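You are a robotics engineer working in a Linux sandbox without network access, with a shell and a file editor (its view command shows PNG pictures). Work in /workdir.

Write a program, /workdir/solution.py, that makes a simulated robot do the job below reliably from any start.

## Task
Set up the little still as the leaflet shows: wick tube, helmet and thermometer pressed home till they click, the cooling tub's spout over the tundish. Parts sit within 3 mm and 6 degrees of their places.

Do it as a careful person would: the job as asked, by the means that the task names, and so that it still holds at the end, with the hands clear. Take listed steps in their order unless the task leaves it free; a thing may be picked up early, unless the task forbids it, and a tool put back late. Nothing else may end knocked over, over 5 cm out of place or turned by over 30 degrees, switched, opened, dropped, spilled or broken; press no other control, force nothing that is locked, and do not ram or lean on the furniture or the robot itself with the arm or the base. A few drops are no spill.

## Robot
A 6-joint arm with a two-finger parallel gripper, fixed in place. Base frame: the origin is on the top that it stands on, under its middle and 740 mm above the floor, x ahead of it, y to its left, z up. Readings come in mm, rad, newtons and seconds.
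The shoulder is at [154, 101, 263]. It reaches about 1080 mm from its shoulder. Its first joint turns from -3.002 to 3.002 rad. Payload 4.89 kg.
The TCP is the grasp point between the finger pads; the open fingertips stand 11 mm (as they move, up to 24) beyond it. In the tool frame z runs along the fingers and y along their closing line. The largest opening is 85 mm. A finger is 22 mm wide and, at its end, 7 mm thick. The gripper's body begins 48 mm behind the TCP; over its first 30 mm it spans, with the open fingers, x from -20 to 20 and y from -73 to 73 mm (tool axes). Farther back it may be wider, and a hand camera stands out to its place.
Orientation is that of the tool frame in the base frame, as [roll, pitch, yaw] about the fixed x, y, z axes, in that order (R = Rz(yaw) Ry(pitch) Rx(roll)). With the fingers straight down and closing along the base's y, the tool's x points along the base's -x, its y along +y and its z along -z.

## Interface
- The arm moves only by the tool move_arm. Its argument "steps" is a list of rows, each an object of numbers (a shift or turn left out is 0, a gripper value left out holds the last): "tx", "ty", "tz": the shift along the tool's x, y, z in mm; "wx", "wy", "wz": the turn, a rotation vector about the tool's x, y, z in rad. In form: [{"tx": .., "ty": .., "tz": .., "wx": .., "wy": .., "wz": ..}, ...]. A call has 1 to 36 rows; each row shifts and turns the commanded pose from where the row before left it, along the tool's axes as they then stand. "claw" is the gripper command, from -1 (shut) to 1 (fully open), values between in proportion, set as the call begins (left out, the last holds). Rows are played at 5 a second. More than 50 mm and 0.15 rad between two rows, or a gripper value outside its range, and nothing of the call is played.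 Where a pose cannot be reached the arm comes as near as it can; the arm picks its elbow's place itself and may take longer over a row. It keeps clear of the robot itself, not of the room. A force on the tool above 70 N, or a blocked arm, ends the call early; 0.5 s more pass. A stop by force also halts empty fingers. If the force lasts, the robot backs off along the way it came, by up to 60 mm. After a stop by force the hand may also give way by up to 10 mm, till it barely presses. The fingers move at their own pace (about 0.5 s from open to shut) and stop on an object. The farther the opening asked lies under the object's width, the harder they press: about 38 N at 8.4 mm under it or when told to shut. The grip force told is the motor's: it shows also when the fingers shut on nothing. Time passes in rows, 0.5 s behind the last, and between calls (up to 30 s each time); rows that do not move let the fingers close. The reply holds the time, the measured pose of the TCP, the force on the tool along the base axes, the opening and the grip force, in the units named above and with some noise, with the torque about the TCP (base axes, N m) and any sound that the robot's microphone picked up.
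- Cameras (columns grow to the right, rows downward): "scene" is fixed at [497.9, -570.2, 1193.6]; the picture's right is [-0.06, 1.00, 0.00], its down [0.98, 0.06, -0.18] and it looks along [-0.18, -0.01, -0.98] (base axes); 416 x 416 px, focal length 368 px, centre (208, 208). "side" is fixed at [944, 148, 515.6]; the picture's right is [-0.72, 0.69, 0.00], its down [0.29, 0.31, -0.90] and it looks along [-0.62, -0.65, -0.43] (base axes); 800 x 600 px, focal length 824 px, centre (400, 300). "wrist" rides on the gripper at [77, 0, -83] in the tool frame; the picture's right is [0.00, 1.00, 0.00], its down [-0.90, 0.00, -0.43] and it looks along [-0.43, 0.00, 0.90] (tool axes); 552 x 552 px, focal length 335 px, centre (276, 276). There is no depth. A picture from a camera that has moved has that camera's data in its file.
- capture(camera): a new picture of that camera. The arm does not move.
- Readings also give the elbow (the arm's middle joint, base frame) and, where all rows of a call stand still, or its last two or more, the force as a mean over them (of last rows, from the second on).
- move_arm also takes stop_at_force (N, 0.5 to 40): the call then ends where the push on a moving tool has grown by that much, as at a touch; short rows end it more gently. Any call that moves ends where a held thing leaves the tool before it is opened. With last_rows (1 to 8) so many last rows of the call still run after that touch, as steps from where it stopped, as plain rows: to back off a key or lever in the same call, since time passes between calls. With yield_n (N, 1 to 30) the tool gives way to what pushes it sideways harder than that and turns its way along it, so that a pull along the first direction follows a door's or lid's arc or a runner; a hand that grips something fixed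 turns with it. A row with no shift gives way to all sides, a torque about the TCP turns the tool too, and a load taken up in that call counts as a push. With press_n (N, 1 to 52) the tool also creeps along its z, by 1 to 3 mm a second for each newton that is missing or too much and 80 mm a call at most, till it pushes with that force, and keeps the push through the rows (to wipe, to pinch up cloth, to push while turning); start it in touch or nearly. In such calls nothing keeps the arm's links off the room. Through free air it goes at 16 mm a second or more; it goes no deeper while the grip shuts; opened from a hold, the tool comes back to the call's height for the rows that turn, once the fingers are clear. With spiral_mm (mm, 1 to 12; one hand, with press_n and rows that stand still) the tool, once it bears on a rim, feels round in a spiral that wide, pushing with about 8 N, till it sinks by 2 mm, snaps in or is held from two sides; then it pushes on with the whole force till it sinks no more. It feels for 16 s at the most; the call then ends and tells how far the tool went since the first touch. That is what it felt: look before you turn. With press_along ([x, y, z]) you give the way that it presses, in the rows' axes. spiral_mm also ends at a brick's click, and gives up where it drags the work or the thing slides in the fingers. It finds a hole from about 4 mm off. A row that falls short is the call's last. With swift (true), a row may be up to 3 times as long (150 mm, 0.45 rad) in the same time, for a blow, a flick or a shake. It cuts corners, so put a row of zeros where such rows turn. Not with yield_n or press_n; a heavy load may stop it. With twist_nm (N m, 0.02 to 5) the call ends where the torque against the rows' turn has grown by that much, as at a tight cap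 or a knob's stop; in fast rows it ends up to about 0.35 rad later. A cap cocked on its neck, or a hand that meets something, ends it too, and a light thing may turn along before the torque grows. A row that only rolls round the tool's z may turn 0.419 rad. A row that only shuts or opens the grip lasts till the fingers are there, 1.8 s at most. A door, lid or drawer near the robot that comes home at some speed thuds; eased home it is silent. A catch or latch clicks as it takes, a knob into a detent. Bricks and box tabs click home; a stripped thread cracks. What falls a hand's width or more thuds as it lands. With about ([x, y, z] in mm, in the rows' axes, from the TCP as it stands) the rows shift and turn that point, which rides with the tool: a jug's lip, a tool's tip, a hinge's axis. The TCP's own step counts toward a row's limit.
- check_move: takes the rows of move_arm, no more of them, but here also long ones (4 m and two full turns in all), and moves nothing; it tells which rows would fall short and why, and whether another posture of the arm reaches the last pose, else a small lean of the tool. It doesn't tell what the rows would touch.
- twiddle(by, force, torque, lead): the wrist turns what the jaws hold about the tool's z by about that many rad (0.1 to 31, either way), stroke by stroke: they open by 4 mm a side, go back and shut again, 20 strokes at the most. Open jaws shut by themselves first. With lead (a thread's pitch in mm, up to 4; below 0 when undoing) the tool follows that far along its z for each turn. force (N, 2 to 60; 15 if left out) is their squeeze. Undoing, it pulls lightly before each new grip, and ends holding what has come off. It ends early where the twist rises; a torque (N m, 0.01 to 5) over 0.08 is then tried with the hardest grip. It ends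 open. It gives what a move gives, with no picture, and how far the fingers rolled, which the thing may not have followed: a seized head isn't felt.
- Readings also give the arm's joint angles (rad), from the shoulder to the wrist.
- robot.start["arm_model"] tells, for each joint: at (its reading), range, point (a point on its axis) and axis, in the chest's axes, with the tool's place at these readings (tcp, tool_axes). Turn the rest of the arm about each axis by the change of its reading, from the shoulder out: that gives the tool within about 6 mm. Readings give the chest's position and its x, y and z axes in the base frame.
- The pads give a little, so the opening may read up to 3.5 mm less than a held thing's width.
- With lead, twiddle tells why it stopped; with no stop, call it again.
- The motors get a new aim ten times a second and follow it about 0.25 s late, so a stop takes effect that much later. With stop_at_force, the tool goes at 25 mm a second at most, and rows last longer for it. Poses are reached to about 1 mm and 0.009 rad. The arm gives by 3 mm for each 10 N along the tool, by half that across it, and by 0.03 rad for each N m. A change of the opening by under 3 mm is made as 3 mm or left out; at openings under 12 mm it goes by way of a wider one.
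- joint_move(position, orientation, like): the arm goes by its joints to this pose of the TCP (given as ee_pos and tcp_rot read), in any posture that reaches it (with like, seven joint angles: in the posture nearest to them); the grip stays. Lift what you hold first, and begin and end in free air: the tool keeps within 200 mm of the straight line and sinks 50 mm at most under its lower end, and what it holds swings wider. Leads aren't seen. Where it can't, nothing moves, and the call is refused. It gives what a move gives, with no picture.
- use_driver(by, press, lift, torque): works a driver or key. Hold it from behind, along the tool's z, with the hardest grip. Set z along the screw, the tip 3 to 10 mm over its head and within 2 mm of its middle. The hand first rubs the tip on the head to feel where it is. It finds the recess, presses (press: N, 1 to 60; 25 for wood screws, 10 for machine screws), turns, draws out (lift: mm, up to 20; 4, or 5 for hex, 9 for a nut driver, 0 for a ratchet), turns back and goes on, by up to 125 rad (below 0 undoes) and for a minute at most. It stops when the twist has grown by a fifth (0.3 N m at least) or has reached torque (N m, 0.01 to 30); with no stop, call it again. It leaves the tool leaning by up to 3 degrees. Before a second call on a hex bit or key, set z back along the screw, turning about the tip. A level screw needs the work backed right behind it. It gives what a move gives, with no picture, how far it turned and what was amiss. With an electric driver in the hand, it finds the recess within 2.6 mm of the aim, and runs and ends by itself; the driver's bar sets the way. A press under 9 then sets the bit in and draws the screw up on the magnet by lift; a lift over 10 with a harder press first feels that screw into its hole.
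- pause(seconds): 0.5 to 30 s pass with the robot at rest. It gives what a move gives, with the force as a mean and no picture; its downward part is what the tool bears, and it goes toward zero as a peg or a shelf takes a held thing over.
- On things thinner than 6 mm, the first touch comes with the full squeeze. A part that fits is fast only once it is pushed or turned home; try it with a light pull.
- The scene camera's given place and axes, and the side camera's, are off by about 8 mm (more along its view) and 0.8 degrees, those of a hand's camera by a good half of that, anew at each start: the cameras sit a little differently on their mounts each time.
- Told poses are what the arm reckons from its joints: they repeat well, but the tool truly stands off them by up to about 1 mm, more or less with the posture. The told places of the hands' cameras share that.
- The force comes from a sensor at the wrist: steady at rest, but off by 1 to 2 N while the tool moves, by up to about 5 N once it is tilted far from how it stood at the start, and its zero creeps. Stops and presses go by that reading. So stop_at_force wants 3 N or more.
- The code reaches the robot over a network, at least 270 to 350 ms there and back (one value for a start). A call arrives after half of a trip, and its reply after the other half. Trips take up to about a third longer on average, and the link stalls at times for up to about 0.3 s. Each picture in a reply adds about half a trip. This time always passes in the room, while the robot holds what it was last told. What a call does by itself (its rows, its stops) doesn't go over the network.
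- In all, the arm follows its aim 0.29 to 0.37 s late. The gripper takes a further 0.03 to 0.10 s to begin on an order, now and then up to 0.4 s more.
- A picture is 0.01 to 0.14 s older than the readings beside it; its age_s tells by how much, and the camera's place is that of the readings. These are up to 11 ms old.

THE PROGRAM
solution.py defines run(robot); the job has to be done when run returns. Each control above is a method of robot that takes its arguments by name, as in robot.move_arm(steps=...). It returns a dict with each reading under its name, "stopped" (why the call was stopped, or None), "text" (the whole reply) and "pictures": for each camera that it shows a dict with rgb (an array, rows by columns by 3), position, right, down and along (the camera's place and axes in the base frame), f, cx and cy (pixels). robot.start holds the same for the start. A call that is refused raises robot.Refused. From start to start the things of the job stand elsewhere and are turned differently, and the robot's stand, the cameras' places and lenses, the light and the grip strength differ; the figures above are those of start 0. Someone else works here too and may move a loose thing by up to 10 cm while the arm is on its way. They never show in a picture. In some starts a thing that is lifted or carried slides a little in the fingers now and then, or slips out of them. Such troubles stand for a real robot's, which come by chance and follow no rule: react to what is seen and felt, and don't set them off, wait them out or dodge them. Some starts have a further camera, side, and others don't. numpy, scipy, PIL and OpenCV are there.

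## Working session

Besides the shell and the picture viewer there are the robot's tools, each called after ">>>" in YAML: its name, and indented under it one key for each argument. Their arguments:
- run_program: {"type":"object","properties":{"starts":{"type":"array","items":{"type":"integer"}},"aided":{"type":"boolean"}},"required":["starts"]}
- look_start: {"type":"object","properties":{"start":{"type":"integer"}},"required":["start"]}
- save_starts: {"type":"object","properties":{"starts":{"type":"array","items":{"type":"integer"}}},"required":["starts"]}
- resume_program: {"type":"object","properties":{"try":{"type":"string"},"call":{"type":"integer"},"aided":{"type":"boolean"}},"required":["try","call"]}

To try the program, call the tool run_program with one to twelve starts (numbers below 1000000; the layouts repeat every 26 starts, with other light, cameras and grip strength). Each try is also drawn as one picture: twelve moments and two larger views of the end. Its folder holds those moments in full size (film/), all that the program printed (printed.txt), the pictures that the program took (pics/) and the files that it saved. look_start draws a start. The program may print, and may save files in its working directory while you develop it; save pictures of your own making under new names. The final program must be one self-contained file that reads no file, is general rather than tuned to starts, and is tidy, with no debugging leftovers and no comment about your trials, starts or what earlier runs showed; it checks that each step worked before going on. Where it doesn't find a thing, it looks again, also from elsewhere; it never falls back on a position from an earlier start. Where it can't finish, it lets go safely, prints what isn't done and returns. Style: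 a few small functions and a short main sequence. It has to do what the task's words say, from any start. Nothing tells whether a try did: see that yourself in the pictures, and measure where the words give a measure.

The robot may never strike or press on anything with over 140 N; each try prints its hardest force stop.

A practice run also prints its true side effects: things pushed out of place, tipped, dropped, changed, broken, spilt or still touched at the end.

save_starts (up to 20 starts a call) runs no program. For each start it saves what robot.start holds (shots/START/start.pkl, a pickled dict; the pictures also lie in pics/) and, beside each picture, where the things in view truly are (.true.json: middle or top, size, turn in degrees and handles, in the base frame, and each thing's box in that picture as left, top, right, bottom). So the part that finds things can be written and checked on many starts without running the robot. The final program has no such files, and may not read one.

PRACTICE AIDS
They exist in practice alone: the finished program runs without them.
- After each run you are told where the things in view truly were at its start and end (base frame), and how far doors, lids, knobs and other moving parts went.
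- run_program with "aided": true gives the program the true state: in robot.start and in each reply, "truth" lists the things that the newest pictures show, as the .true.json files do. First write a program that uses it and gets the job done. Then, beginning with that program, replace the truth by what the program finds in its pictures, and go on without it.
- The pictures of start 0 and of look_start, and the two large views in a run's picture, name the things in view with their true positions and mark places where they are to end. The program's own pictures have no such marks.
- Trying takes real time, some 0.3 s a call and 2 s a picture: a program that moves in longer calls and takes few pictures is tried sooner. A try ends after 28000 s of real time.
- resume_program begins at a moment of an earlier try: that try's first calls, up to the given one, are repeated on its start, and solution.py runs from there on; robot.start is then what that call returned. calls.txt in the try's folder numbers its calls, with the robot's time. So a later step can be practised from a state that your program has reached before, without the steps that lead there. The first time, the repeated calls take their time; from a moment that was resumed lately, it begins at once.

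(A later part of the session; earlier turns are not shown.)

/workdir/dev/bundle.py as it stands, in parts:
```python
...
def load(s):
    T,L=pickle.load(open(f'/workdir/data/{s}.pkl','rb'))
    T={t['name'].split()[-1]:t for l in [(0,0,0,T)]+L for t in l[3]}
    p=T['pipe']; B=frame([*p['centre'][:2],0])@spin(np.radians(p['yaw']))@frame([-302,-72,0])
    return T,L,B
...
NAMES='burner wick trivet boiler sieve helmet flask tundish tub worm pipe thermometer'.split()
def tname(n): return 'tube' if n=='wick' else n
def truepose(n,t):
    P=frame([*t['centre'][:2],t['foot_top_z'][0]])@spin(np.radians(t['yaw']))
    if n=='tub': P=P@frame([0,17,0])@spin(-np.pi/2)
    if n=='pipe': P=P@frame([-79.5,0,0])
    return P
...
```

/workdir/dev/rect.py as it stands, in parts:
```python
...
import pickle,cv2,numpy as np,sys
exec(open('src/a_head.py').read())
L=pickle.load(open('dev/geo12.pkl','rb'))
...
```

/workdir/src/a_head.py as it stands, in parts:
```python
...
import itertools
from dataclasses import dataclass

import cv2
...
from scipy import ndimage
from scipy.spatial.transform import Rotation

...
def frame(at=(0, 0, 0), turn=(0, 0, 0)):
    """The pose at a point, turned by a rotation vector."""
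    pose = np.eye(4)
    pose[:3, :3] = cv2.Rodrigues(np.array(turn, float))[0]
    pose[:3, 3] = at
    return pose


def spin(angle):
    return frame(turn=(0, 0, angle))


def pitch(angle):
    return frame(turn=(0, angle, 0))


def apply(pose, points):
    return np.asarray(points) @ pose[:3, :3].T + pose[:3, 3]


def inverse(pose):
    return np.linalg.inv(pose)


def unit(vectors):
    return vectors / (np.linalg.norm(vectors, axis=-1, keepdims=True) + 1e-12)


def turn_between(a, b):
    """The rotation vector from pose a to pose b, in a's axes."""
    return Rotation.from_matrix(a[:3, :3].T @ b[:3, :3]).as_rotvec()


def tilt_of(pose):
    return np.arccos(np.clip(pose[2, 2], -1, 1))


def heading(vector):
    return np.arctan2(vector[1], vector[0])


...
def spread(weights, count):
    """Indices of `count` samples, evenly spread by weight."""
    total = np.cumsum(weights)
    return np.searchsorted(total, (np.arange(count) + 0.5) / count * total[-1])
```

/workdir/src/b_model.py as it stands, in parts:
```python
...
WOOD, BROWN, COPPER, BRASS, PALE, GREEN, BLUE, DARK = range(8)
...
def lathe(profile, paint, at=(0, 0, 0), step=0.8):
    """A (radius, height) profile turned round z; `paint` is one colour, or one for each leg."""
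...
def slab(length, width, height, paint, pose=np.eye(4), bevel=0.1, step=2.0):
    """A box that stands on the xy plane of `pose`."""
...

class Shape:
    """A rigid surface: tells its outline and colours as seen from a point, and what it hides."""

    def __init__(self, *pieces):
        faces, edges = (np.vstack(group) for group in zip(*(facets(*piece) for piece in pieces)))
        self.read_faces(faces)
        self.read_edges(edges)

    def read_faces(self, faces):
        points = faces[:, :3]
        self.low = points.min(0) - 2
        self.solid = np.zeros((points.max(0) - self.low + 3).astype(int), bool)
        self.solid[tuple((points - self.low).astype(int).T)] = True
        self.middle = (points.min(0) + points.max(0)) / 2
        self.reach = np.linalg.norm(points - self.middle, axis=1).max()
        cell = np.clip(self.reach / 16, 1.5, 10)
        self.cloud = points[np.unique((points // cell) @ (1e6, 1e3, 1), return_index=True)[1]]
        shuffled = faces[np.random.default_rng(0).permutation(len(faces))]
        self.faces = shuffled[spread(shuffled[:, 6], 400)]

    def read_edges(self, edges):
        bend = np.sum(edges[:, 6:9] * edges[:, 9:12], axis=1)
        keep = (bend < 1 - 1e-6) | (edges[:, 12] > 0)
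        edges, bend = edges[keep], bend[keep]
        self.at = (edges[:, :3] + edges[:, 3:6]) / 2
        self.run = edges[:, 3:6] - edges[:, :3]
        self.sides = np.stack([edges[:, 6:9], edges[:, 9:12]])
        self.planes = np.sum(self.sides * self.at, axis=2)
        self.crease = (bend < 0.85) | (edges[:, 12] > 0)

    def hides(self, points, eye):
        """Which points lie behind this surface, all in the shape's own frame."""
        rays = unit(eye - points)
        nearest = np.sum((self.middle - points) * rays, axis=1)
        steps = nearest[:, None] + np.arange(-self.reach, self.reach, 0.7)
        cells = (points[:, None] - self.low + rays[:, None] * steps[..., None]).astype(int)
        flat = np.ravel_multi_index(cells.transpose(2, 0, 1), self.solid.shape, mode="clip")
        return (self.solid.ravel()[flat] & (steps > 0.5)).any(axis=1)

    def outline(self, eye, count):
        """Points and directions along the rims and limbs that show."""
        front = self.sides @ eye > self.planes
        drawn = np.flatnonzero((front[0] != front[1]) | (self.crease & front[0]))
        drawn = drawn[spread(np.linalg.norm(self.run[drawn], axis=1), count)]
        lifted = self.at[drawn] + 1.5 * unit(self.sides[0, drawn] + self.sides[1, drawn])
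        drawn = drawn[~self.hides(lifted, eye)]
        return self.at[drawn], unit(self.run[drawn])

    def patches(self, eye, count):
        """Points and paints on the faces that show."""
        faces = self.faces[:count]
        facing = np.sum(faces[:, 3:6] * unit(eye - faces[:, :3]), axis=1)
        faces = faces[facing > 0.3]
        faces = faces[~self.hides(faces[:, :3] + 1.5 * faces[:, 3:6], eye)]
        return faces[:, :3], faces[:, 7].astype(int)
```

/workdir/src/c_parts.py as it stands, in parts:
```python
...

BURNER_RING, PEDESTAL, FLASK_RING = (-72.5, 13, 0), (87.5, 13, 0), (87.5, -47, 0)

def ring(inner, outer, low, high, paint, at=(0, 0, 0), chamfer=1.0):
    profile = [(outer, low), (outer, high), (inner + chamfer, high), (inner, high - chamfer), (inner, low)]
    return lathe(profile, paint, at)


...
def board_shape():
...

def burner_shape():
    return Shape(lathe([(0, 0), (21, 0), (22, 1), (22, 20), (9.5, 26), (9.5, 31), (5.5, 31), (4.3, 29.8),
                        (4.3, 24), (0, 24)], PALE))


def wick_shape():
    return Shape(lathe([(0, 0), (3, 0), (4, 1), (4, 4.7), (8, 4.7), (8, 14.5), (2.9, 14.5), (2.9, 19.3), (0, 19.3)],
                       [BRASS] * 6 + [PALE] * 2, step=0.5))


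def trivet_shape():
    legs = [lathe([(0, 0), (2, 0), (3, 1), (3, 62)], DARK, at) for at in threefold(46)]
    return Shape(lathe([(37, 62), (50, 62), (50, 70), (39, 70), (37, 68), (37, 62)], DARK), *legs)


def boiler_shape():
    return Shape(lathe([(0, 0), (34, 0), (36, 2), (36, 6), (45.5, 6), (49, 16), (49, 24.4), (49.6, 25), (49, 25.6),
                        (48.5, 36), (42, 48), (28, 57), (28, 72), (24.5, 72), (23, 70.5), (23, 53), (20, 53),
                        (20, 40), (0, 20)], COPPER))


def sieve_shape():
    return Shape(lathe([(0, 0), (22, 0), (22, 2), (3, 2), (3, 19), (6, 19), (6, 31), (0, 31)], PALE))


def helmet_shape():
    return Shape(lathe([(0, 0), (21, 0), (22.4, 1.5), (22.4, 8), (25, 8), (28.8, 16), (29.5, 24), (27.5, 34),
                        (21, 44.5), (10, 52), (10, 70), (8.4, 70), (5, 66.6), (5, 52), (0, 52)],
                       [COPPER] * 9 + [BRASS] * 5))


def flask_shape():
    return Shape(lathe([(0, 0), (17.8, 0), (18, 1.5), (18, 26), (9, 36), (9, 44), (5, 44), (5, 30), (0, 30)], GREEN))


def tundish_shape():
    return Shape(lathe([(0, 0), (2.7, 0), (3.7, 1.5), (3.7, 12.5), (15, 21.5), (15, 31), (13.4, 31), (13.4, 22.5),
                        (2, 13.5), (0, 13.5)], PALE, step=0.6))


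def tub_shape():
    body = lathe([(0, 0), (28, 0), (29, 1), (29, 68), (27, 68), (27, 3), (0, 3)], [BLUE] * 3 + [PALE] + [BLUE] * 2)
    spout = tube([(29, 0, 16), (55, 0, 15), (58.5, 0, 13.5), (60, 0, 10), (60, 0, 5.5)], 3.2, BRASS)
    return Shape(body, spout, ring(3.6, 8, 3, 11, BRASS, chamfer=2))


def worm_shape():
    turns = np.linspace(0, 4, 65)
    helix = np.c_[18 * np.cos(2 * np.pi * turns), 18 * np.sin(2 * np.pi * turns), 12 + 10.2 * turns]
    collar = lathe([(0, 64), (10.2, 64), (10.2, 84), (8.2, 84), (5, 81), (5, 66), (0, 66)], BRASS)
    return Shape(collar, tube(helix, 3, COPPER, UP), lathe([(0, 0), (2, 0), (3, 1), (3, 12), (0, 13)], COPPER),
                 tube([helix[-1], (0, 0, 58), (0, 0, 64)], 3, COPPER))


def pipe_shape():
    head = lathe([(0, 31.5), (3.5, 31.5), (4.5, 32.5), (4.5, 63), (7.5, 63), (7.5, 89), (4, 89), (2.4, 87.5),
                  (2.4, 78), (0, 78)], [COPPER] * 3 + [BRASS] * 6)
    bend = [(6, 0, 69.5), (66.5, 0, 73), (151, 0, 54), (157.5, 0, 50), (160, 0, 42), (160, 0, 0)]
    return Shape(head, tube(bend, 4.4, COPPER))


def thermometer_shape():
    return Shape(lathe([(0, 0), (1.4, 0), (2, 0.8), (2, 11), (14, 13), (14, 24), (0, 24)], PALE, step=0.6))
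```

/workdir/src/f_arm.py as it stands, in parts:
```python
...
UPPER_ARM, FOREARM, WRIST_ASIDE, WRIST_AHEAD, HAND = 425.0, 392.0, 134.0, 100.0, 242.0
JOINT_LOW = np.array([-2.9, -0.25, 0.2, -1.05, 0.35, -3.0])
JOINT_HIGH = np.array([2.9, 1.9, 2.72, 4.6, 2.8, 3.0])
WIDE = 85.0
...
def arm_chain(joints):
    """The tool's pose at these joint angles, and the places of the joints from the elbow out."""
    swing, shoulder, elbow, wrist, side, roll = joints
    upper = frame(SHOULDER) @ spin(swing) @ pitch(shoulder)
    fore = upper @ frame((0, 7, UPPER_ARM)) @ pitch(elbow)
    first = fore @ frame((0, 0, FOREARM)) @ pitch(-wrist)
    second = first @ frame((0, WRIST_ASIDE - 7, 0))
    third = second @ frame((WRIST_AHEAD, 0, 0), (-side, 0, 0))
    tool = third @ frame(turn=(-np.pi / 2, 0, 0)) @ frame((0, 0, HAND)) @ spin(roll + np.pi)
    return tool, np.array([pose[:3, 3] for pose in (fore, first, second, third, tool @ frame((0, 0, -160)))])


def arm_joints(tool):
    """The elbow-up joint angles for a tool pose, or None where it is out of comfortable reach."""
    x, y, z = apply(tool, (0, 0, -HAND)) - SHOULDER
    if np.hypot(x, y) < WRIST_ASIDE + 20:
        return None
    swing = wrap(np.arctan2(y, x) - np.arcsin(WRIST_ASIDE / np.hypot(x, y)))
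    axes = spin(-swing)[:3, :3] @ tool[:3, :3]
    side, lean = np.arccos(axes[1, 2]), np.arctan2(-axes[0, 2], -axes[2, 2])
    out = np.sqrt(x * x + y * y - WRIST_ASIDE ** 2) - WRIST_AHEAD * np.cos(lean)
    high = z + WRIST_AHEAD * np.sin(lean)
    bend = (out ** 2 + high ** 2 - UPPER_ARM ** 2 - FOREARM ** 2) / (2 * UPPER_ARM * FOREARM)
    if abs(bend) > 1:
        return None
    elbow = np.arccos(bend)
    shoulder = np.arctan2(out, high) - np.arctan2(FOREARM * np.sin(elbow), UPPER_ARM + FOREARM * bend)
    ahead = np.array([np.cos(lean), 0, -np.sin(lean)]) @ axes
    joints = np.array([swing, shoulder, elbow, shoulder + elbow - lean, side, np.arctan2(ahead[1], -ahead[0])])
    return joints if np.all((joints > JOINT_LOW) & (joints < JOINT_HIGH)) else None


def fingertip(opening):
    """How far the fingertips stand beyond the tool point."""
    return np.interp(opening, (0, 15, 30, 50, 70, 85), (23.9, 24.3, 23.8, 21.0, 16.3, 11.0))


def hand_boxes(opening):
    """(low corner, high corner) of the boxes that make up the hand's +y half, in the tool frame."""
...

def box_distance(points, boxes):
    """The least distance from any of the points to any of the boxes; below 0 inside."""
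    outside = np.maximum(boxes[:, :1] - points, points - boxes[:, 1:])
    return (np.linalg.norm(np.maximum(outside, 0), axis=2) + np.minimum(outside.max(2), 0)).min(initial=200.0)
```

View /workdir/view/g1.png

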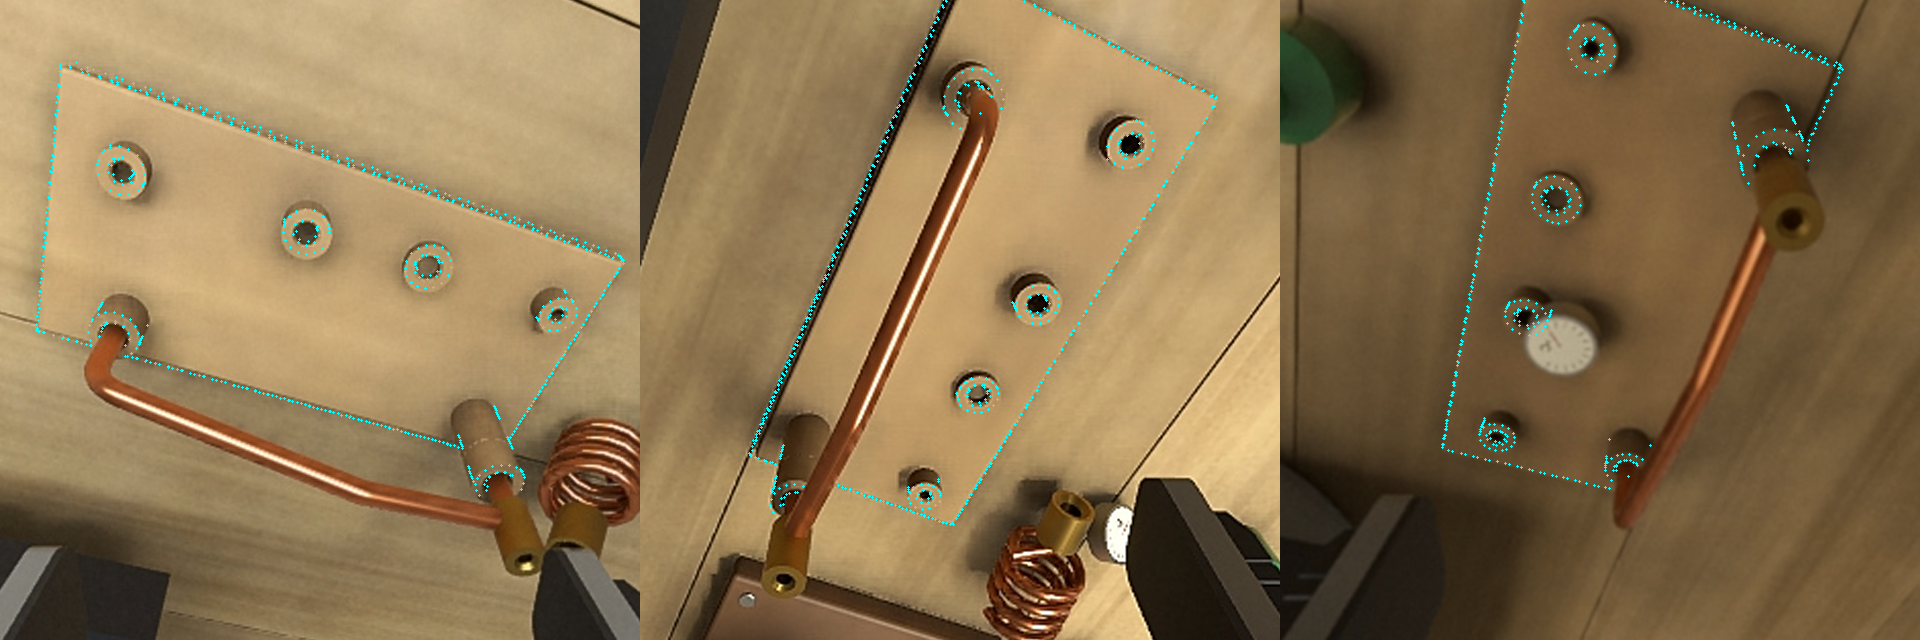

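```bash
cd /workdir
python - <<'EOF'
s=open('src/c_parts.py').read()
s=s.replace('''def burner_shape():''','''def rack_shape():
    sockets = [ring(outer - 4.5, outer, 8, top, WOOD, (x, -59.8, 0))
               for x, outer, top in ((-4, 7.2, 19), (51, 8.9, 13), (101, 8.4, 19), (169, 8.2, 18.5))]
    return Shape(slab(219, 105, 8, WOOD, frame((86, -32, 0)), bevel=0.5), *sockets,
                 ring(5, 9.7, 8, 58, WOOD), ring(5, 9.7, 8, 27.5, WOOD, (160, 0, 0)))


def leaflet_shape():
    sheet = frame((0, -96.5, 0), (1.135, 0, 0)) @ frame((0, 146, -2))
    return Shape(slab(420, 292, 2, PALE, sheet, step=4), slab(420, 193, 2, PALE, step=4))


def stand_shape():
    return Shape(slab(320, 450, 100, DARK, frame((-60, 0, 0)), step=6),
                 lathe([(85, 100), (85, 340), (0, 340)], DARK, (60, 0, 0), step=6))


def burner_shape():''')
open('src/c_parts.py','w').write(s)
s=open('src/b_model.py').read()
s=s.replace('''        cell = np.clip(self.reach / 16, 1.5, 10)
        self.cloud = points[np.unique((points // cell) @ (1e6, 1e3, 1), return_index=True)[1]]
''','''        self.weight = np.average(points, axis=0, weights=faces[:, 6])
        cell = np.clip(self.reach / 40, 1.2, 8)
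        self.cloud = points[np.unique((points // cell) @ (1e6, 1e3, 1), return_index=True)[1]]
        self.tree = cKDTree(self.cloud)
        self.hull = points[ConvexHull(points).vertices]
''')
open('src/b_model.py','w').write(s)
s=open('src/a_head.py').read()
s=s.replace("from scipy.spatial.transform","from scipy.spatial import ConvexHull, cKDTree\nfrom scipy.spatial.transform")
s=s.replace('''def apply(pose''','''def raised(pose, height):
    return frame((0, 0, height)) @ pose


def backed(tool, distance):
    return tool @ frame((0, 0, -distance))


def apply(pose''')
s=s.replace('''def tilt_of(pose):''','''def apart(a, b):
    """The distance and the angle between two poses."""
    return np.linalg.norm(a[:3, 3] - b[:3, 3]), np.linalg.norm(turn_between(a, b))


def tilt_of(pose):''')
s=s.replace("return Rotation.from_matrix(a[:3, :3].T @ b[:3, :3]).as_rotvec()","return cv2.Rodrigues(a[:3, :3].T @ b[:3, :3])[0].ravel()")
open('src/a_head.py','w').write(s)
EOF
python - <<'EOF'
import cv2,numpy as np
from scipy.spatial.transform import Rotation as R
for a in (1e-7,1e-5,1e-4,1e-3,3.1,3.14159):
    M=R.from_rotvec(np.array([.6,0,.8])*a).as_matrix(); print(a,cv2.Rodrigues(M)[0].ravel())
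EOF
cat >> src/c_parts.py <<'EOF'
@dataclass(eq=False)
class Thing:
    """Something on the table; for a part, also how it is held and where it belongs."""
    name: str
    shape: Shape
    grips: list = ()            # (pose whose y is the closing line, width)
    fold: int = ROUND           # in how many turns about its axis it looks the same
    base: "Thing" = None        # what it is put on
    seat: tuple = (0, 0, 0)     # where its foot belongs, in the base's frame
    entry: float = 0.0          # how deep it sinks into its seat
    facing: float = None        # its turn on the board, where that matters
    clicks: bool = False
    pose: np.ndarray = None

    @property
    def middle(self):
        return apply(self.pose, self.shape.middle)


def waist(height, width, turns=(0,)):
    """Grips across a part's axis."""
    return [(frame((0, 0, height), (0, 0, turn)), width) for turn in turns]


def still_parts(board):
    """The parts in the leaflet's order."""
    circle = np.radians(np.arange(0, 360, 15))
    on_ring = [(spin(turn) @ frame((0, 43.7, 66)) @ spin(flip), 13) for turn in circle[:8] for flip in (0, np.pi)]
    on_bend = [(frame((x, 0, z), (0, 0, flip)) @ frame(turn=(roll, 0, 0)), 8.8)
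               for x, z in ((66, 72.5), (45, 71.7)) for flip in (0, np.pi) for roll in circle[::6]]
    burner = Thing("burner", burner_shape(), waist(14, 44), ROUND, board, np.add(BURNER_RING, (0, 0, 16.5)), 6)
    wick = Thing("wick tube", wick_shape(), waist(9.8, 16), ROUND, burner, (0, 0, 26.3), 5, clicks=True)
    trivet = Thing("trivet", trivet_shape(), on_ring, 3, board, np.add(BURNER_RING, (0, 0, 16.5)), 9, facing=0.0)
    boiler = Thing("boiler", boiler_shape(), waist(66, 56), ROUND, trivet, (0, 0, 64), 6)
    sieve = Thing("sieve", sieve_shape(), waist(26, 12), ROUND, boiler, (0, 0, 53), 19)
    helmet = Thing("helmet", helmet_shape(), waist(62, 20) + waist(24, 59), ROUND, boiler, (0, 0, 64), 20, clicks=True)
    flask = Thing("flask", flask_shape(), waist(19, 36), ROUND, board, np.add(FLASK_RING, (0, 0, 16.5)), 6)
    tundish = Thing("tundish", tundish_shape(), waist(26, 30), ROUND, flask, (0, 0, 30), 14)
    tub = Thing("tub", tub_shape(), waist(54, 58, circle), 1, board, np.add(PEDESTAL, (0, 0, 92.5)), 7, facing=-np.pi / 2)
    worm = Thing("worm", worm_shape(), waist(75, 20.4), ROUND, tub, (0, 0, 3), 65)
    pipe = Thing("swan neck", pipe_shape(), on_bend, 1, helmet, (0, 0, 20.5), 18, facing=0.0)
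    thermometer = Thing("thermometer", thermometer_shape(), waist(19, 28), ROUND, pipe, (0, 0, 78), 11, clicks=True)
    return [burner, wick, trivet, boiler, sieve, helmet, flask, tundish, tub, worm, pipe, thermometer]


EOF
sed -i 's/^BURNER_RING, PEDESTAL/ROUND = 24\nBURNER_RING, PEDESTAL/' src/c_parts.py
```

```text
1e-07 [0. 0. 0.]
1e-05 [0. 0. 0.]
0.0001 [5.99999985e-05 2.06795148e-25 7.99999980e-05]
0.001 [0.0006 0.     0.0008]
3.1 [1.86 0.   2.48]
3.14159 [ 1.88495400e+00 -4.16822774e-06  2.51327200e+00]
```

```bash
cd /workdir && python - <<'EOF'
s=open('src/b_model.py').read()
a=s.index('    def read_faces'); b=s.index('    def read_edges')
s=s[:a]+'''    def read_faces(self, faces):
        points = faces[:, :3]
        self.middle = (points.min(0) + points.max(0)) / 2
        self.reach = np.linalg.norm(points - self.middle, axis=1).max()
        self.weight = np.average(points, axis=0, weights=faces[:, 6])
        self.hull = points[ConvexHull(points).vertices]
        self.cloud = points[np.unique((points // (2 + self.reach / 30)) @ (1e6, 1e3, 1), return_index=True)[1]]
        shuffled = faces[np.random.default_rng(0).permutation(len(faces))]
        self.faces = shuffled[spread(shuffled[:, 6], 400)]
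        self.grain = max(1.0, self.reach / 75)
        self.low = points.min(0) - 8 * self.grain
        cells = np.rint((points - self.low) / self.grain).astype(int)
        self.solid = np.zeros(cells.max(0) + 9, bool)
        self.solid[tuple(cells.T)] = True
        self.field = ndimage.distance_transform_edt(~self.solid, self.grain).astype(np.float32)

'''+s[b:]
a=s.index('    def hides'); b=s.index('    def outline')
s=s[:a]+'''    def distance(self, points):
        """How far points lie from the surface. This and the next methods work in the shape's own frame."""
        cells = (points - self.low) / self.grain
        inside = np.clip(cells, 0, np.subtract(self.solid.shape, 1))
        beyond = np.linalg.norm(cells - inside, axis=1) * self.grain
        return np.hypot(ndimage.map_coordinates(self.field, inside.T, order=1), beyond)

    def hides(self, points, eye):
        """Which points lie behind the surface."""
        rays = unit(eye - points)
        nearest = np.sum((self.middle - points) * rays, axis=1)
        steps = nearest[:, None] + np.arange(-self.reach, self.reach, 0.7 * self.grain)
        cells = ((points[:, None] - self.low + rays[:, None] * steps[..., None]) / self.grain + 0.5).astype(int)
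        flat = np.ravel_multi_index(cells.transpose(2, 0, 1), self.solid.shape, mode="clip")
        return (self.solid.ravel()[flat] & (steps > 0.5)).any(axis=1)

'''+s[b:]
s=s.replace("self.at[drawn] + 1.5 * unit(","self.at[drawn] + 1.5 * self.grain * unit(").replace("faces[:, :3] + 1.5 * faces[:, 3:6]","faces[:, :3] + 1.5 * self.grain * faces[:, 3:6]")
s=s.replace('''class Shape:
    """A rigid surface: tells its outline and colours as seen from a point, and what it hides."""''','''class Shape:
    """A rigid surface: tells its distance, its outline and colours as seen from a point, and what it hides."""''')
open('src/b_model.py','w').write(s)
s=open('src/a_head.py').read()
s=s.replace("ConvexHull, cKDTree","ConvexHull").replace("from dataclasses import dataclass","from dataclasses import dataclass\nfrom functools import lru_cache")
open('src/a_head.py','w').write(s)
s=open('src/c_parts.py').read()
s=s.replace("step=4), slab(420, 193, 2, PALE, step=4))","step=3), slab(420, 193, 2, PALE, step=3))").replace("frame((86, -32, 0)), bevel=0.5)","frame((86, -32, 0)), 0.5, 1.5)")
s=s.replace('''def burner_shape():''','''def wall_shape():
    return Shape(slab(2000, 20, 700, PALE, step=12))


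def burner_shape():''')
open('src/c_parts.py','w').write(s)
s=open('src/f_arm.py').read()
s=s[:s.index('def box_distance')]+'''@lru_cache
def hand_balls(opening):
    """Balls (x, y, z, radius) that cover the hand's surface, in the tool frame."""
    groups = []
    for (low, high), step, radius in zip(hand_boxes(opening), (3, 3, 4, 6, 8, 10, 10, 10), (0, 0, 0, 2, 4, 5, 6, 6)):
        axes = [np.linspace(a, b, int((b - a) / step) + 2) for a, b in zip(low, high)]
        grid = np.stack(np.meshgrid(*axes), axis=-1).reshape(-1, 3)
        skin = grid[((grid == low) | (grid == high)).any(axis=1)]
        groups.append(np.c_[skin, np.full(len(skin), radius)])
    return np.vstack(groups + [group * (1, -1, 1, 1) for group in groups])


def arm_balls(joints):
    """Balls that cover the forearm and the wrist, with a margin."""
    elbow, *wrist = arm_chain(joints)[1]
    centres = np.vstack([np.linspace(elbow, wrist[0], 7)[2:], wrist[1:], (wrist[-2] + wrist[-1]) / 2])
    return np.c_[centres, [68] * 5 + [70, 66, 55, 60]]


def placed(pose, balls):
    return np.c_[apply(pose, balls[:, :3]), balls[:, 3]]


def gaps(balls, things):
    """How far the balls stay from the table, and from each of the things near them."""
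    centres, radii = balls[:, :3], balls[:, 3]
    low, high = centres.min(0) - radii.max(), centres.max(0) + radii.max()
    found = [np.min(centres[:, 2] - radii)]
    for thing in things:
        middle, reach = thing.middle, thing.shape.reach + 25
        if np.linalg.norm(middle - np.clip(middle, low, high)) < reach:
            back = inverse(thing.pose)
            local = apply(back, centres)
            span = (thing.shape.middle - thing.shape.low + 25) + radii[:, None]
            near = np.all(np.abs(local - thing.shape.middle) < span, axis=1)
            found.append(np.min(thing.shape.distance(local[near]) - radii[near], initial=25))
    return np.array(found)


'''
open('src/f_arm.py','w').write(s)
EOF
cat > src/g_plan.py <<'EOF'
# ---------------------------------------------------------------- choosing grasps and paths

PLAY = 13.0         # the jaws open this much wider than what they take
HOVER = 65.0        # the hand looks at a part from this far behind its grasp
LIFT = 28.0


@dataclass
class Plan:
    cost: float
    width: float
    pick: np.ndarray = None     # the tool's pose as it takes the part
    goal: np.ndarray = None     # the part's pose as it is let go


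def load_balls(shape, pose):
    return np.c_[apply(pose, shape.cloud), np.zeros(len(shape.cloud))]


def body_gaps(tool, opening, things):
    """The gaps round the hand and the arm; a negative one where the pose is out of reach."""
    joints = arm_joints(tool)
    if joints is None:
        return np.array([-1.0])
    return np.r_[gaps(placed(tool, hand_balls(round(opening))), things), gaps(arm_balls(joints), things)]


def tightness(found):
    return np.sum(7 * np.exp(-found / 3)) if found.min() > 1 else np.inf


def posture_cost(tool, start):
    """How awkward a tool pose is, coming from the joint angles `start`."""
    joints = arm_joints(tool)
    if joints is None or tool[2, 2] > 0.3:
        return np.inf
    margin = np.minimum(joints - JOINT_LOW, JOINT_HIGH - joints)
    slant = 4 * np.arccos(-tool[2, 2]) ** 2 + 6 * abs(tool[2, 1])
    return slant + np.sum(3 * np.exp(-margin / 0.1)) + 0.3 * abs(joints[5] - start[5])


def cheapest(options, bounds, extra, limit):
    """The option with the least bound + extra(option) under the limit, and that sum."""
    best = None
    for index in np.argsort(bounds):
        if bounds[index] >= limit:
            break
        cost = bounds[index] + extra(options[index])
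        if cost < limit:
            best, limit = options[index], cost
    return best, np.inf if best is None else limit


def access_cost(tool, width, things, lift):
    """How tight it is to come to this pose along the fingers, to shut them, and to lift."""
    opening, worst = min(width + PLAY, WIDE), 0.0
    steps = [(backed(tool, distance), opening) for distance in (0, HOVER, 15, 35)]
    for pose, gap in steps + [(raised(tool, height), width) for height in (0, lift / 2, lift)]:
        worst = max(worst, tightness(body_gaps(pose, gap, things)))
        if worst == np.inf:
            break
    return worst


def grasps(part):
    """Ways to hold a part: (the tool's pose in its frame, its width there, how loose that hold is)."""
    for number, (grip, width) in enumerate(part.grips):
        for lean, depth, aside in itertools.product(np.radians(np.arange(-180, 180, 15)), (10, 6, 3), (0, -5, 5)):
            tool = grip @ pitch(np.pi + lean) @ frame((aside, 0, depth - fingertip(width)))
            yield tool, width, 0.25 * (10 - depth) + 0.5 * abs(aside) + 2 * (width != part.grips[0][1])


def fits_in_hand(part, grasp, width):
    """Whether only the pads touch the part."""
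    for pose, opening in ((grasp, width + 5), (backed(grasp, 12), width + PLAY), (backed(grasp, 30), width + PLAY)):
        balls = placed(pose, hand_balls(round(opening)))
        if np.min(part.shape.distance(balls[:, :3]) - balls[:, 3]) < 1.2:
            return False
    return True


def likenesses(part, pose):
    """The poses in which a part looks as it does in this one."""
    return [pose @ spin(2 * np.pi * k / part.fold) for k in range(part.fold)]


def plan_move(part, goals, things, joints, lift):
    """The best way to take a part from where it lies to one of the goals, or None."""
    starts, best = likenesses(part, part.pose), Plan(40.0, 0.0)
    options = list(grasps(part))
    downs = [np.array([pose[2, :3] for pose in poses]) for poses in (starts, goals)]
    slants = [np.arccos(np.clip(-down @ np.transpose([option[0][:3, 2] for option in options]), -1, 1)).min(0) for down in downs]
    bounds = np.array([option[2] for option in options]) + 4 * slants[0] ** 2 + 4 * slants[1] ** 2
    for index in np.argsort(bounds):
        grasp, width, looseness = options[index]
        if bounds[index] > best.cost - 1.5:
            break
        if not fits_in_hand(part, grasp, width):
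            continue
        picks = [start @ grasp for start in starts]
        pick, taking = cheapest(picks, [posture_cost(tool, joints) for tool in picks],
                                lambda tool: access_cost(tool, width, things, LIFT), best.cost - looseness)
        if pick is None:
            continue
        goal, setting = cheapest(goals, [posture_cost(goal @ grasp, arm_joints(pick)) for goal in goals],
                                 lambda goal: access_cost(goal @ grasp, width, things, lift), best.cost - looseness - taking)
        if goal is not None:
            best = Plan(looseness + taking + setting, width, pick, goal @ inverse(pick @ inverse(grasp)) @ part.pose)
    return None if best.pick is None else best


def straight(start, goal):
    turn = turn_between(start, goal)
    return lambda s: frame(s * (goal[:3, 3] - start[:3, 3])) @ start @ frame(turn=s * turn)


def sweep(start, goal):
    """The way that turns all joints evenly."""
    first, last = arm_joints(start, 0.1), arm_joints(goal, 0.1)
    return lambda s: arm_chain(first + s * (last - first))[0]


def strides(way, step):
    """How many steps of this length a way takes; turning counts by the sweep of the hand."""
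    poses = [way(s) for s in np.linspace(0, 1, 9)]
    return int(8 * max(max(np.multiply(apart(a, b), (1, 320))) for a, b in zip(poses, poses[1:])) / step) + 1


def find_route(start, goal, room):
    """The lowest of the ways up, across and down along which `room(tool)` stays wide enough."""
    leaving, arriving = (np.clip(room(pose) - 2, 1.2, 12) for pose in (start, goal))
    for height in (0, 100, 130, 160, 190, 220, 260, 300, 350, 420):
        up, over = (raised(pose, max(0, height - pose[2, 3])) for pose in (start, goal))
        if arm_joints(up, 0.1) is None or arm_joints(over, 0.1) is None:
            continue
        legs = [(sweep(up, over), 12), (straight(start, up), leaving), (straight(over, goal), arriving)]
        if all(room(way(s)) >= need for way, need in legs for s in np.linspace(0, 1, strides(way, 18) + 1)):
            return [legs[k][0] for k in (1, 0, 2)]
    return None


EOF
python - <<'EOF'
s=open('/workdir/src/f_arm.py').read()
s=s.replace("def arm_joints(tool):","def arm_joints(tool, slack=0.0):").replace("(joints > JOINT_LOW) & (joints < JOINT_HIGH)","(joints > JOINT_LOW - slack) & (joints < JOINT_HIGH + slack)")
s=s.replace("-1.05, 0.35, -3.0]","-1.05, 0.35, -2.9]").replace("2.8, 3.0]","2.8, 2.9]")
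open('/workdir/src/f_arm.py','w').write(s)
EOF
cat > dev/plan1.py <<'EOF'
exec(open('/workdir/dev/bundle.py').read())
t0=time.time()
board=Thing('board',board_shape()); parts=still_parts(board); rack=Thing('rack',rack_shape()); leaf=Thing('leaflet',leaflet_shape()); stand=Thing('stand',stand_shape(),pose=np.eye(4)); wall=Thing('wall',wall_shape())
print('models',time.time()-t0)
for s in map(int,sys.argv[1:]):
    T={t['name'].split()[-1]:t for f in glob.glob(f'shots/{s}/pics/*.true.json') for t in json.load(open(f))['things']}
    if len([n for n in NAMES if tname(n) in T])<12: print(s,'missing',[n for n in NAMES if tname(n) not in T])
    for n,p in zip(NAMES,parts): p.pose=truepose(n,T[tname(n)]) if tname(n) in T and not T[tname(n)]['tilt'] else None
    if parts[10].pose is None: continue
    board.pose=raised(parts[10].pose,-8)@frame((-226.4,-73,0)); rack.pose=raised(parts[10].pose,-8); wall.pose=board.pose@frame((0,460,0))
    leaf.pose=board.pose@frame((-280,260,0))
    q=np.array([0,0,0,0,0,0.])
    out=[]
    for p in parts:
        at=apply(p.base.pose,p.seat); G=frame(at)@spin(heading(board.pose[:3,0])+(p.facing or 0))
        if p.pose is not None:
            t0=time.time(); th=[t for t in parts+[board,rack,leaf,stand,wall] if t is not p and t.pose is not None]
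            pl=plan_move(p,likenesses(p,G),th,q,p.entry+12)
            if pl is None: out.append(f'{p.name[:4]} NONE'); 
            else:
                ih=inverse(pl.pick)@p.pose
                def room(tool): return min(body_gaps(tool,pl.width,th).min(),gaps(load_balls(p.shape,tool@ih),th).min())
                t1=time.time(); r=find_route(raised(pl.pick,LIFT),raised(pl.goal@inverse(ih),p.entry+15),room)
                out.append(f"{p.name[:4]} {pl.cost:.0f}/{np.degrees(np.pi-tilt_of(pl.pick)):.0f}°/{'X' if r is None else int(r[1](.5)[2,3])} {t1-t0:.0f}+{time.time()-t1:.0f}s")
        p.pose=G
    print(s,' | '.join(out),flush=True)
EOF
time python dev/plan1.py 0 1 2
```

```text
models 2.4387104511260986
0 burn 5/15°/99 5+0s | wick 6/0°/100 11+0s | triv NONE | boil 1/0°/193 0+0s | siev 3/0°/221 3+0s | helm 0/0°/272 0+0s | flas 3/15°/160 2+0s | tund 2/0°/160 0+0s | tub 1/0°/170 0+0s | worm 3/0°/301 3+0s | swan 1/0°/X 0+0s | ther 2/0°/X 0+1s
1 burn 3/0°/103 4+0s | wick 11/0°/100 8+0s | triv NONE | boil 1/0°/197 0+0s | siev 5/15°/221 5+0s | helm 2/15°/X 0+0s | flas 4/15°/X 2+1s | tund 2/0°/133 0+0s | tub 1/0°/170 0+1s | worm 2/0°/300 1+0s | swan 1/15°/X 0+0s | ther 4/30°/349 2+0s
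2 missing ['wick']
2 burn 3/0°/100 4+0s | triv NONE | boil 1/0°/198 0+0s | siev 3/0°/223 3+0s | helm 0/0°/262 0+0s | flas 3/15°/160 1+0s | tund 2/0°/132 0+0s | tub 1/0°/168 0+0s | worm 3/0°/302 2+0s | swan 1/15°/X 0+0s | ther 4/30°/349 2+0s
real	1m19.355s
user	1m19.138s
sys	0m0.311s
```

```bash
cd /workdir && sed -i 's/frame((0, 43.7, 66)) @ spin(flip), 13)/frame((0, 42.8, 66)) @ spin(flip), 14.5)/' src/c_parts.py && python - <<'EOF'
s=open('dev/plan1.py').read()
s=s.replace('''                out.append(f"{p.name[:4]} {pl''','''                if r is None:
                    a,b=raised(pl.pick,LIFT),raised(pl.goal@inverse(ih),p.entry+15); print(p.name,room(a),room(b),arm_joints(a).round(2),arm_joints(b).round(2))
                    w=sweep(*(raised(x,max(0,350-x[2,3])) for x in (a,b))); print([round(room(w(s))) for s in np.linspace(0,1,9)], [round(room(raised(a,h)),1) for h in range(0,200,20)])
                out.append(f"{p.name[:4]} {pl''')
open('dev/plan1.py','w').write(s)
EOF
python dev/plan1.py 0 1
```

```text
models 2.119018793106079
swan neck 10.341351509094238 12.76714533065484 [-1.45 -0.04  2.58  2.54  1.57  0.12] [-1.41  0.35  1.58  1.93  1.57  0.16]Traceback (most recent call last):
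  File "/workdir/dev/plan1.py", line 26, in <module>
    w=sweep(*(raised(x,max(0,350-x[2,3])) for x in (a,b))); print([round(room(w(s))) for s in np.linspace(0,1,9)], [round(room(raised(a,h)),1) for h in range(0,200,20)])
                                                                              ~^^^
  File "/workdir/src/g_plan.py", line 120, in <lambda>
    return lambda s: arm_chain(first + s * (last - first))[0]
                                            ~~~~~^~~~~~~
TypeError: unsupported operand type(s) for -: 'float' and 'NoneType'
```

```bash
cd /workdir && python - <<'EOF'
s=open('src/g_plan.py').read()
s=s[:s.index('def find_route')]+'''def is_clear(way, room, need):
    shares = np.linspace(0, 1, strides(way, 18) + 1)
    return all(room(way(s)) >= need for s in np.random.default_rng(0).permutation(shares))


def stairs(pose, room):
    """The poses that can be reached straight up from this one and have room to move off from."""
    need, found = np.clip(room(pose) - 2, 1.2, MARGIN), [pose]
    while len(found) < 12 and found[-1][2, 3] < 400:
        higher = raised(found[-1], 20 + 4 * len(found))
        if not is_clear(straight(found[-1], higher), room, need):
            break
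        found.append(higher)
    return [step for step in found if room(step) >= MARGIN]


def find_route(start, goal, room):
    """The lowest of the ways up, across and down along which `room(tool)` stays wide enough."""
    if apart(start, goal)[1] < 0.3 and is_clear(straight(start, goal), room, np.clip(room(start) - 2, 4, MARGIN)):
        return [straight(start, goal)]
    pairs = itertools.product(stairs(start, room), stairs(goal, room))
    for up, over in sorted(pairs, key=lambda pair: pair[0][2, 3] + pair[1][2, 3]):
        if is_clear(sweep(up, over), room, MARGIN - 1):
            return [straight(start, up), sweep(up, over), straight(over, goal)]
    return None


'''
s=s.replace("LIFT = 28.0\n","LIFT = 28.0\nMARGIN = 14.0       # kept from everything while under way\n")
s=s.replace('''    joints = arm_joints(tool)
    if joints is None:
        return np.array([-1.0])''','''    joints = arm_joints(tool, 0.05)
    if joints is None:
        return np.array([-1.0])''')
open('src/g_plan.py','w').write(s)
s=open('src/f_arm.py').read()
s=s.replace("[-2.9, -0.25,","[-2.9, -0.9,")
s=s.replace("np.array([pose[:3, 3] for pose in (fore, first, second, third, tool @ frame((0, 0, -160)))])","np.array([pose[:3, 3] for pose in (fore @ frame((0, 130, 0)), fore, first, second, third, backed(tool, 160))])")
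s=s.replace('''    elbow, *wrist = arm_chain(joints)[1]
    centres = np.vstack([np.linspace(elbow, wrist[0], 7)[2:], wrist[1:], (wrist[-2] + wrist[-1]) / 2])
    return np.c_[centres, [68] * 5 + [70, 66, 55, 60]]''','''    housing, elbow, *wrist = arm_chain(joints)[1]
    centres = np.vstack([housing, np.linspace(elbow, wrist[0], 7), wrist[1:], (wrist[-2] + wrist[-1]) / 2])
    return np.c_[centres, [85, 80] + [66] * 6 + [68, 64, 52, 56]]''').replace("cover the forearm and the wrist","cover the elbow, the forearm and the wrist")
open('src/f_arm.py','w').write(s)
s=open('dev/plan1.py').read()
a=s.index("                if r is None:"); b=s.index('                out.append(f"{p.name[:4]} {pl')
s=s[:a]+s[b:]
s=s.replace("int(r[1](.5)[2,3])","int(r[len(r)//2](.5)[2,3])")
open('dev/plan1.py','w').write(s)
EOF
(python dev/plan1.py 0 1 2 3 4 5 6 7 8 9 10 11 12 > /tmp/a.txt & python dev/plan1.py 13 14 15 16 17 18 19 20 21 22 23 24 25 > /tmp/b.txt; wait); cat /tmp/a.txt /tmp/b.txt | sed -E 's/ [0-9]+\+[0-9]+s//g'
```

```text
models 2.1065752506256104
0 burn 5/15°/77 | wick 6/0°/85 | triv 4/30°/163 | boil 1/0°/174 | siev 3/0°/177 | helm 0/0°/208 | flas 3/15°/106 | tund 2/0°/143 | tub 1/0°/171 | worm 3/0°/279 | swan 1/0°/251 | ther 2/0°/164
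1 burn 3/0°/105 | wick 11/0°/85 | triv 2/15°/164 | boil 1/0°/179 | siev 5/15°/202 | helm 2/15°/211 | flas 4/15°/92 | tund 2/0°/98 | tub 1/0°/139 | worm 2/0°/233 | swan 1/15°/252 | ther 4/30°/214
2 missing ['wick']
2 burn 3/0°/76 | triv 2/15°/142 | boil 1/0°/170 | siev 3/0°/180 | helm 0/0°/212 | flas 3/15°/106 | tund 2/0°/130 | tub 1/0°/156 | worm 3/0°/241 | swan 1/15°/252 | ther 4/30°/214
3 burn 3/0°/82 | wick 6/0°/82 | triv 3/15°/183 | boil 1/0°/181 | siev 4/0°/216 | helm 4/30°/227 | flas 3/15°/103 | tund 2/0°/101 | tub 1/0°/167 | swan 1/0°/251 | ther 1/0°/191
4 burn 3/0°/83 | wick 6/0°/90 | triv 0/0°/135 | boil 1/0°/173 | siev 3/0°/194 | helm 0/0°/213 | flas 3/15°/107 | tund 2/0°/103 | tub 1/0°/138 | swan 1/15°/252
5 burn 3/0°/80 | wick 12/15°/126 | triv 1/0°/144 | boil 2/0°/188 | siev 3/0°/176 | helm 4/30°/237 | flas 3/15°/116 | tund 2/15°/155 | tub 1/0°/159 | worm 3/0°/196 | swan 1/15°/252 | ther 2/15°/188
6 burn 3/0°/143 | wick 11/15°/87 | triv 0/0°/155 | boil 1/0°/186 | siev 5/15°/191 | helm 0/0°/212 | flas 3/15°/107 | tund 2/0°/100 | tub 1/0°/178 | worm 3/0°/225 | swan 1/15°/252 | ther 2/15°/192
7 burn 3/0°/65 | wick 6/0°/86 | triv 2/15°/184 | boil 1/0°/169 | siev 4/0°/187 | helm 0/0°/205 | flas 3/15°/111 | tund 2/0°/156 | tub 1/0°/158 | swan 1/15°/252 | ther 3/15°/167
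8 burn 5/15°/78 | wick 6/0°/128 | triv 0/0°/179 | boil 1/0°/191 | siev 3/0°/181 | helm 0/0°/215 | flas 3/15°/105 | tub 1/0°/161 | swan 3/15°/256
9 burn 10/30°/X | wick 9/0°/99 | triv 2/15°/168 | boil 1/0°/191 | siev 3/0°/183 | helm 0/0°/206 | flas 3/15°/114 | tund 2/15°/112 | tub 1/0°/157 | worm 2/0°/247 | swan 1/15°/252 | ther 1/0°/239
10 burn 3/0°/89 | triv 0/0°/128 | boil 3/15°/184 | siev 3/0°/159 | helm 2/15°/232 | flas 3/15°/117 | tund 2/15°/140 | tub 1/0°/156 | worm 3/0°/212 | swan 2/15°/245 | ther 2/15°/166
11 burn 3/0°/77 | wick 6/0°/99 | triv 1/0°/133 | boil 1/0°/174 | siev 3/0°/185 | helm 0/0°/242 | flas 3/15°/112 | tund 2/0°/129 | tub 1/0°/154 | worm 3/0°/199 | swan 3/30°/252 | ther 5/30°/213
12 burn 3/0°/81 | wick 6/0°/100 | triv 1/0°/136 | boil 1/0°/180 | siev 3/0°/190 | helm 0/0°/221 | flas 3/15°/113 | tund 2/15°/155 | tub 1/0°/170 | worm 2/0°/243 | swan 1/15°/252 | ther 1/0°/175
models 1.5881381034851074
13 burn 3/0°/138 | wick 6/0°/87 | triv 1/0°/171 | boil 1/0°/201 | siev 3/0°/179 | helm 2/15°/231 | flas 3/15°/120 | tund 3/0°/163 | tub 2/15°/144 | worm 2/0°/221 | swan 2/0°/243 | ther 4/30°/205
14 burn 3/0°/114 | wick 7/0°/83 | triv 1/0°/152 | boil 1/0°/192 | siev 3/0°/195 | helm 0/0°/215 | flas 3/15°/111 | tund 4/0°/162 | tub 1/0°/170 | swan 3/30°/252 | ther 5/30°/168
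15 burn 3/0°/83 | wick 8/0°/130 | triv 4/30°/172 | boil 1/0°/181 | siev 3/0°/181 | helm 4/30°/231 | flas 3/15°/119 | tund 2/15°/111 | tub 1/0°/158 | worm 2/0°/256 | swan 2/0°/243 | ther 2/0°/164
16 burn 3/0°/81 | wick 6/0°/99 | triv 2/15°/138 | boil 1/0°/179 | siev 3/0°/174 | helm 0/0°/208 | flas 3/15°/106 | tund 2/15°/118 | tub 1/0°/154 | worm 3/0°/208 | swan 2/0°/243 | ther 3/15°/198
17 burn 3/0°/82 | wick 7/0°/141 | triv 1/0°/146 | boil 1/0°/181 | siev 3/0°/194 | helm 0/0°/238 | flas 4/15°/81 | tund 2/15°/129 | tub 1/0°/156 | worm 4/15°/212 | swan 3/30°/252 | ther 2/0°/261
18 burn 5/15°/65 | wick 6/0°/82 | triv 1/0°/151 | boil 1/0°/181 | siev 8/30°/181 | helm 0/0°/209 | flas 3/15°/167 | tund 2/15°/97 | tub 1/0°/170 | worm 2/0°/217 | swan 1/0°/251 | ther 12/30°/281
19 burn 3/0°/76 | wick 6/0°/85 | triv 1/0°/181 | boil 1/0°/192 | siev 3/0°/183 | helm 0/0°/205 | flas 4/15°/103 | tund 2/0°/182 | tub 1/0°/166 | worm 4/15°/217 | swan 2/0°/227 | ther 5/30°/175
20 burn 3/0°/82 | wick 6/0°/86 | triv 1/0°/171 | boil 1/0°/191 | siev 3/0°/179 | helm 2/15°/230 | flas 3/15°/116 | tund 2/0°/142 | tub 1/0°/171 | worm 2/0°/260 | swan 1/15°/252 | ther 2/0°/160
21 burn 3/0°/77 | wick 8/0°/100 | triv 1/0°/135 | boil 1/0°/220 | siev 3/0°/185 | helm 0/0°/236 | flas 3/15°/106 | tund 2/0°/104 | tub 1/0°/176 | worm 3/0°/213 | swan 3/30°/252 | ther 4/30°/211
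22 burn 3/0°/78 | wick 7/0°/99 | triv 1/0°/172 | boil 1/0°/189 | siev 3/0°/177 | helm 0/0°/217 | flas 5/30°/X | tund 2/0°/100 | tub 1/0°/142 | swan 1/15°/252 | ther 2/15°/209
23 burn 3/0°/84 | wick 8/0°/81 | triv 1/0°/169 | boil 1/0°/189 | siev 3/0°/173 | helm 0/0°/202 | flas 3/15°/114 | tund 4/30°/100 | tub 1/0°/157 | worm 3/0°/223 | swan 3/15°/256
24 burn 3/0°/78 | wick 10/15°/89 | triv 2/15°/177 | boil 1/0°/180 | siev 3/0°/169 | helm 3/15°/230 | flas 3/15°/107 | tund 2/0°/126 | tub 1/0°/140 | swan 1/0°/251 | ther 2/15°/168
25 burn 3/0°/80 | wick 6/0°/87 | triv 2/15°/139 | boil 1/0°/X | siev 3/0°/185 | helm 0/0°/208 | flas 3/15°/135 | tund 2/0°/141 | tub 0/0°/157 | worm 4/15°/203 | swan 1/15°/252 | ther 5/30°/221
```

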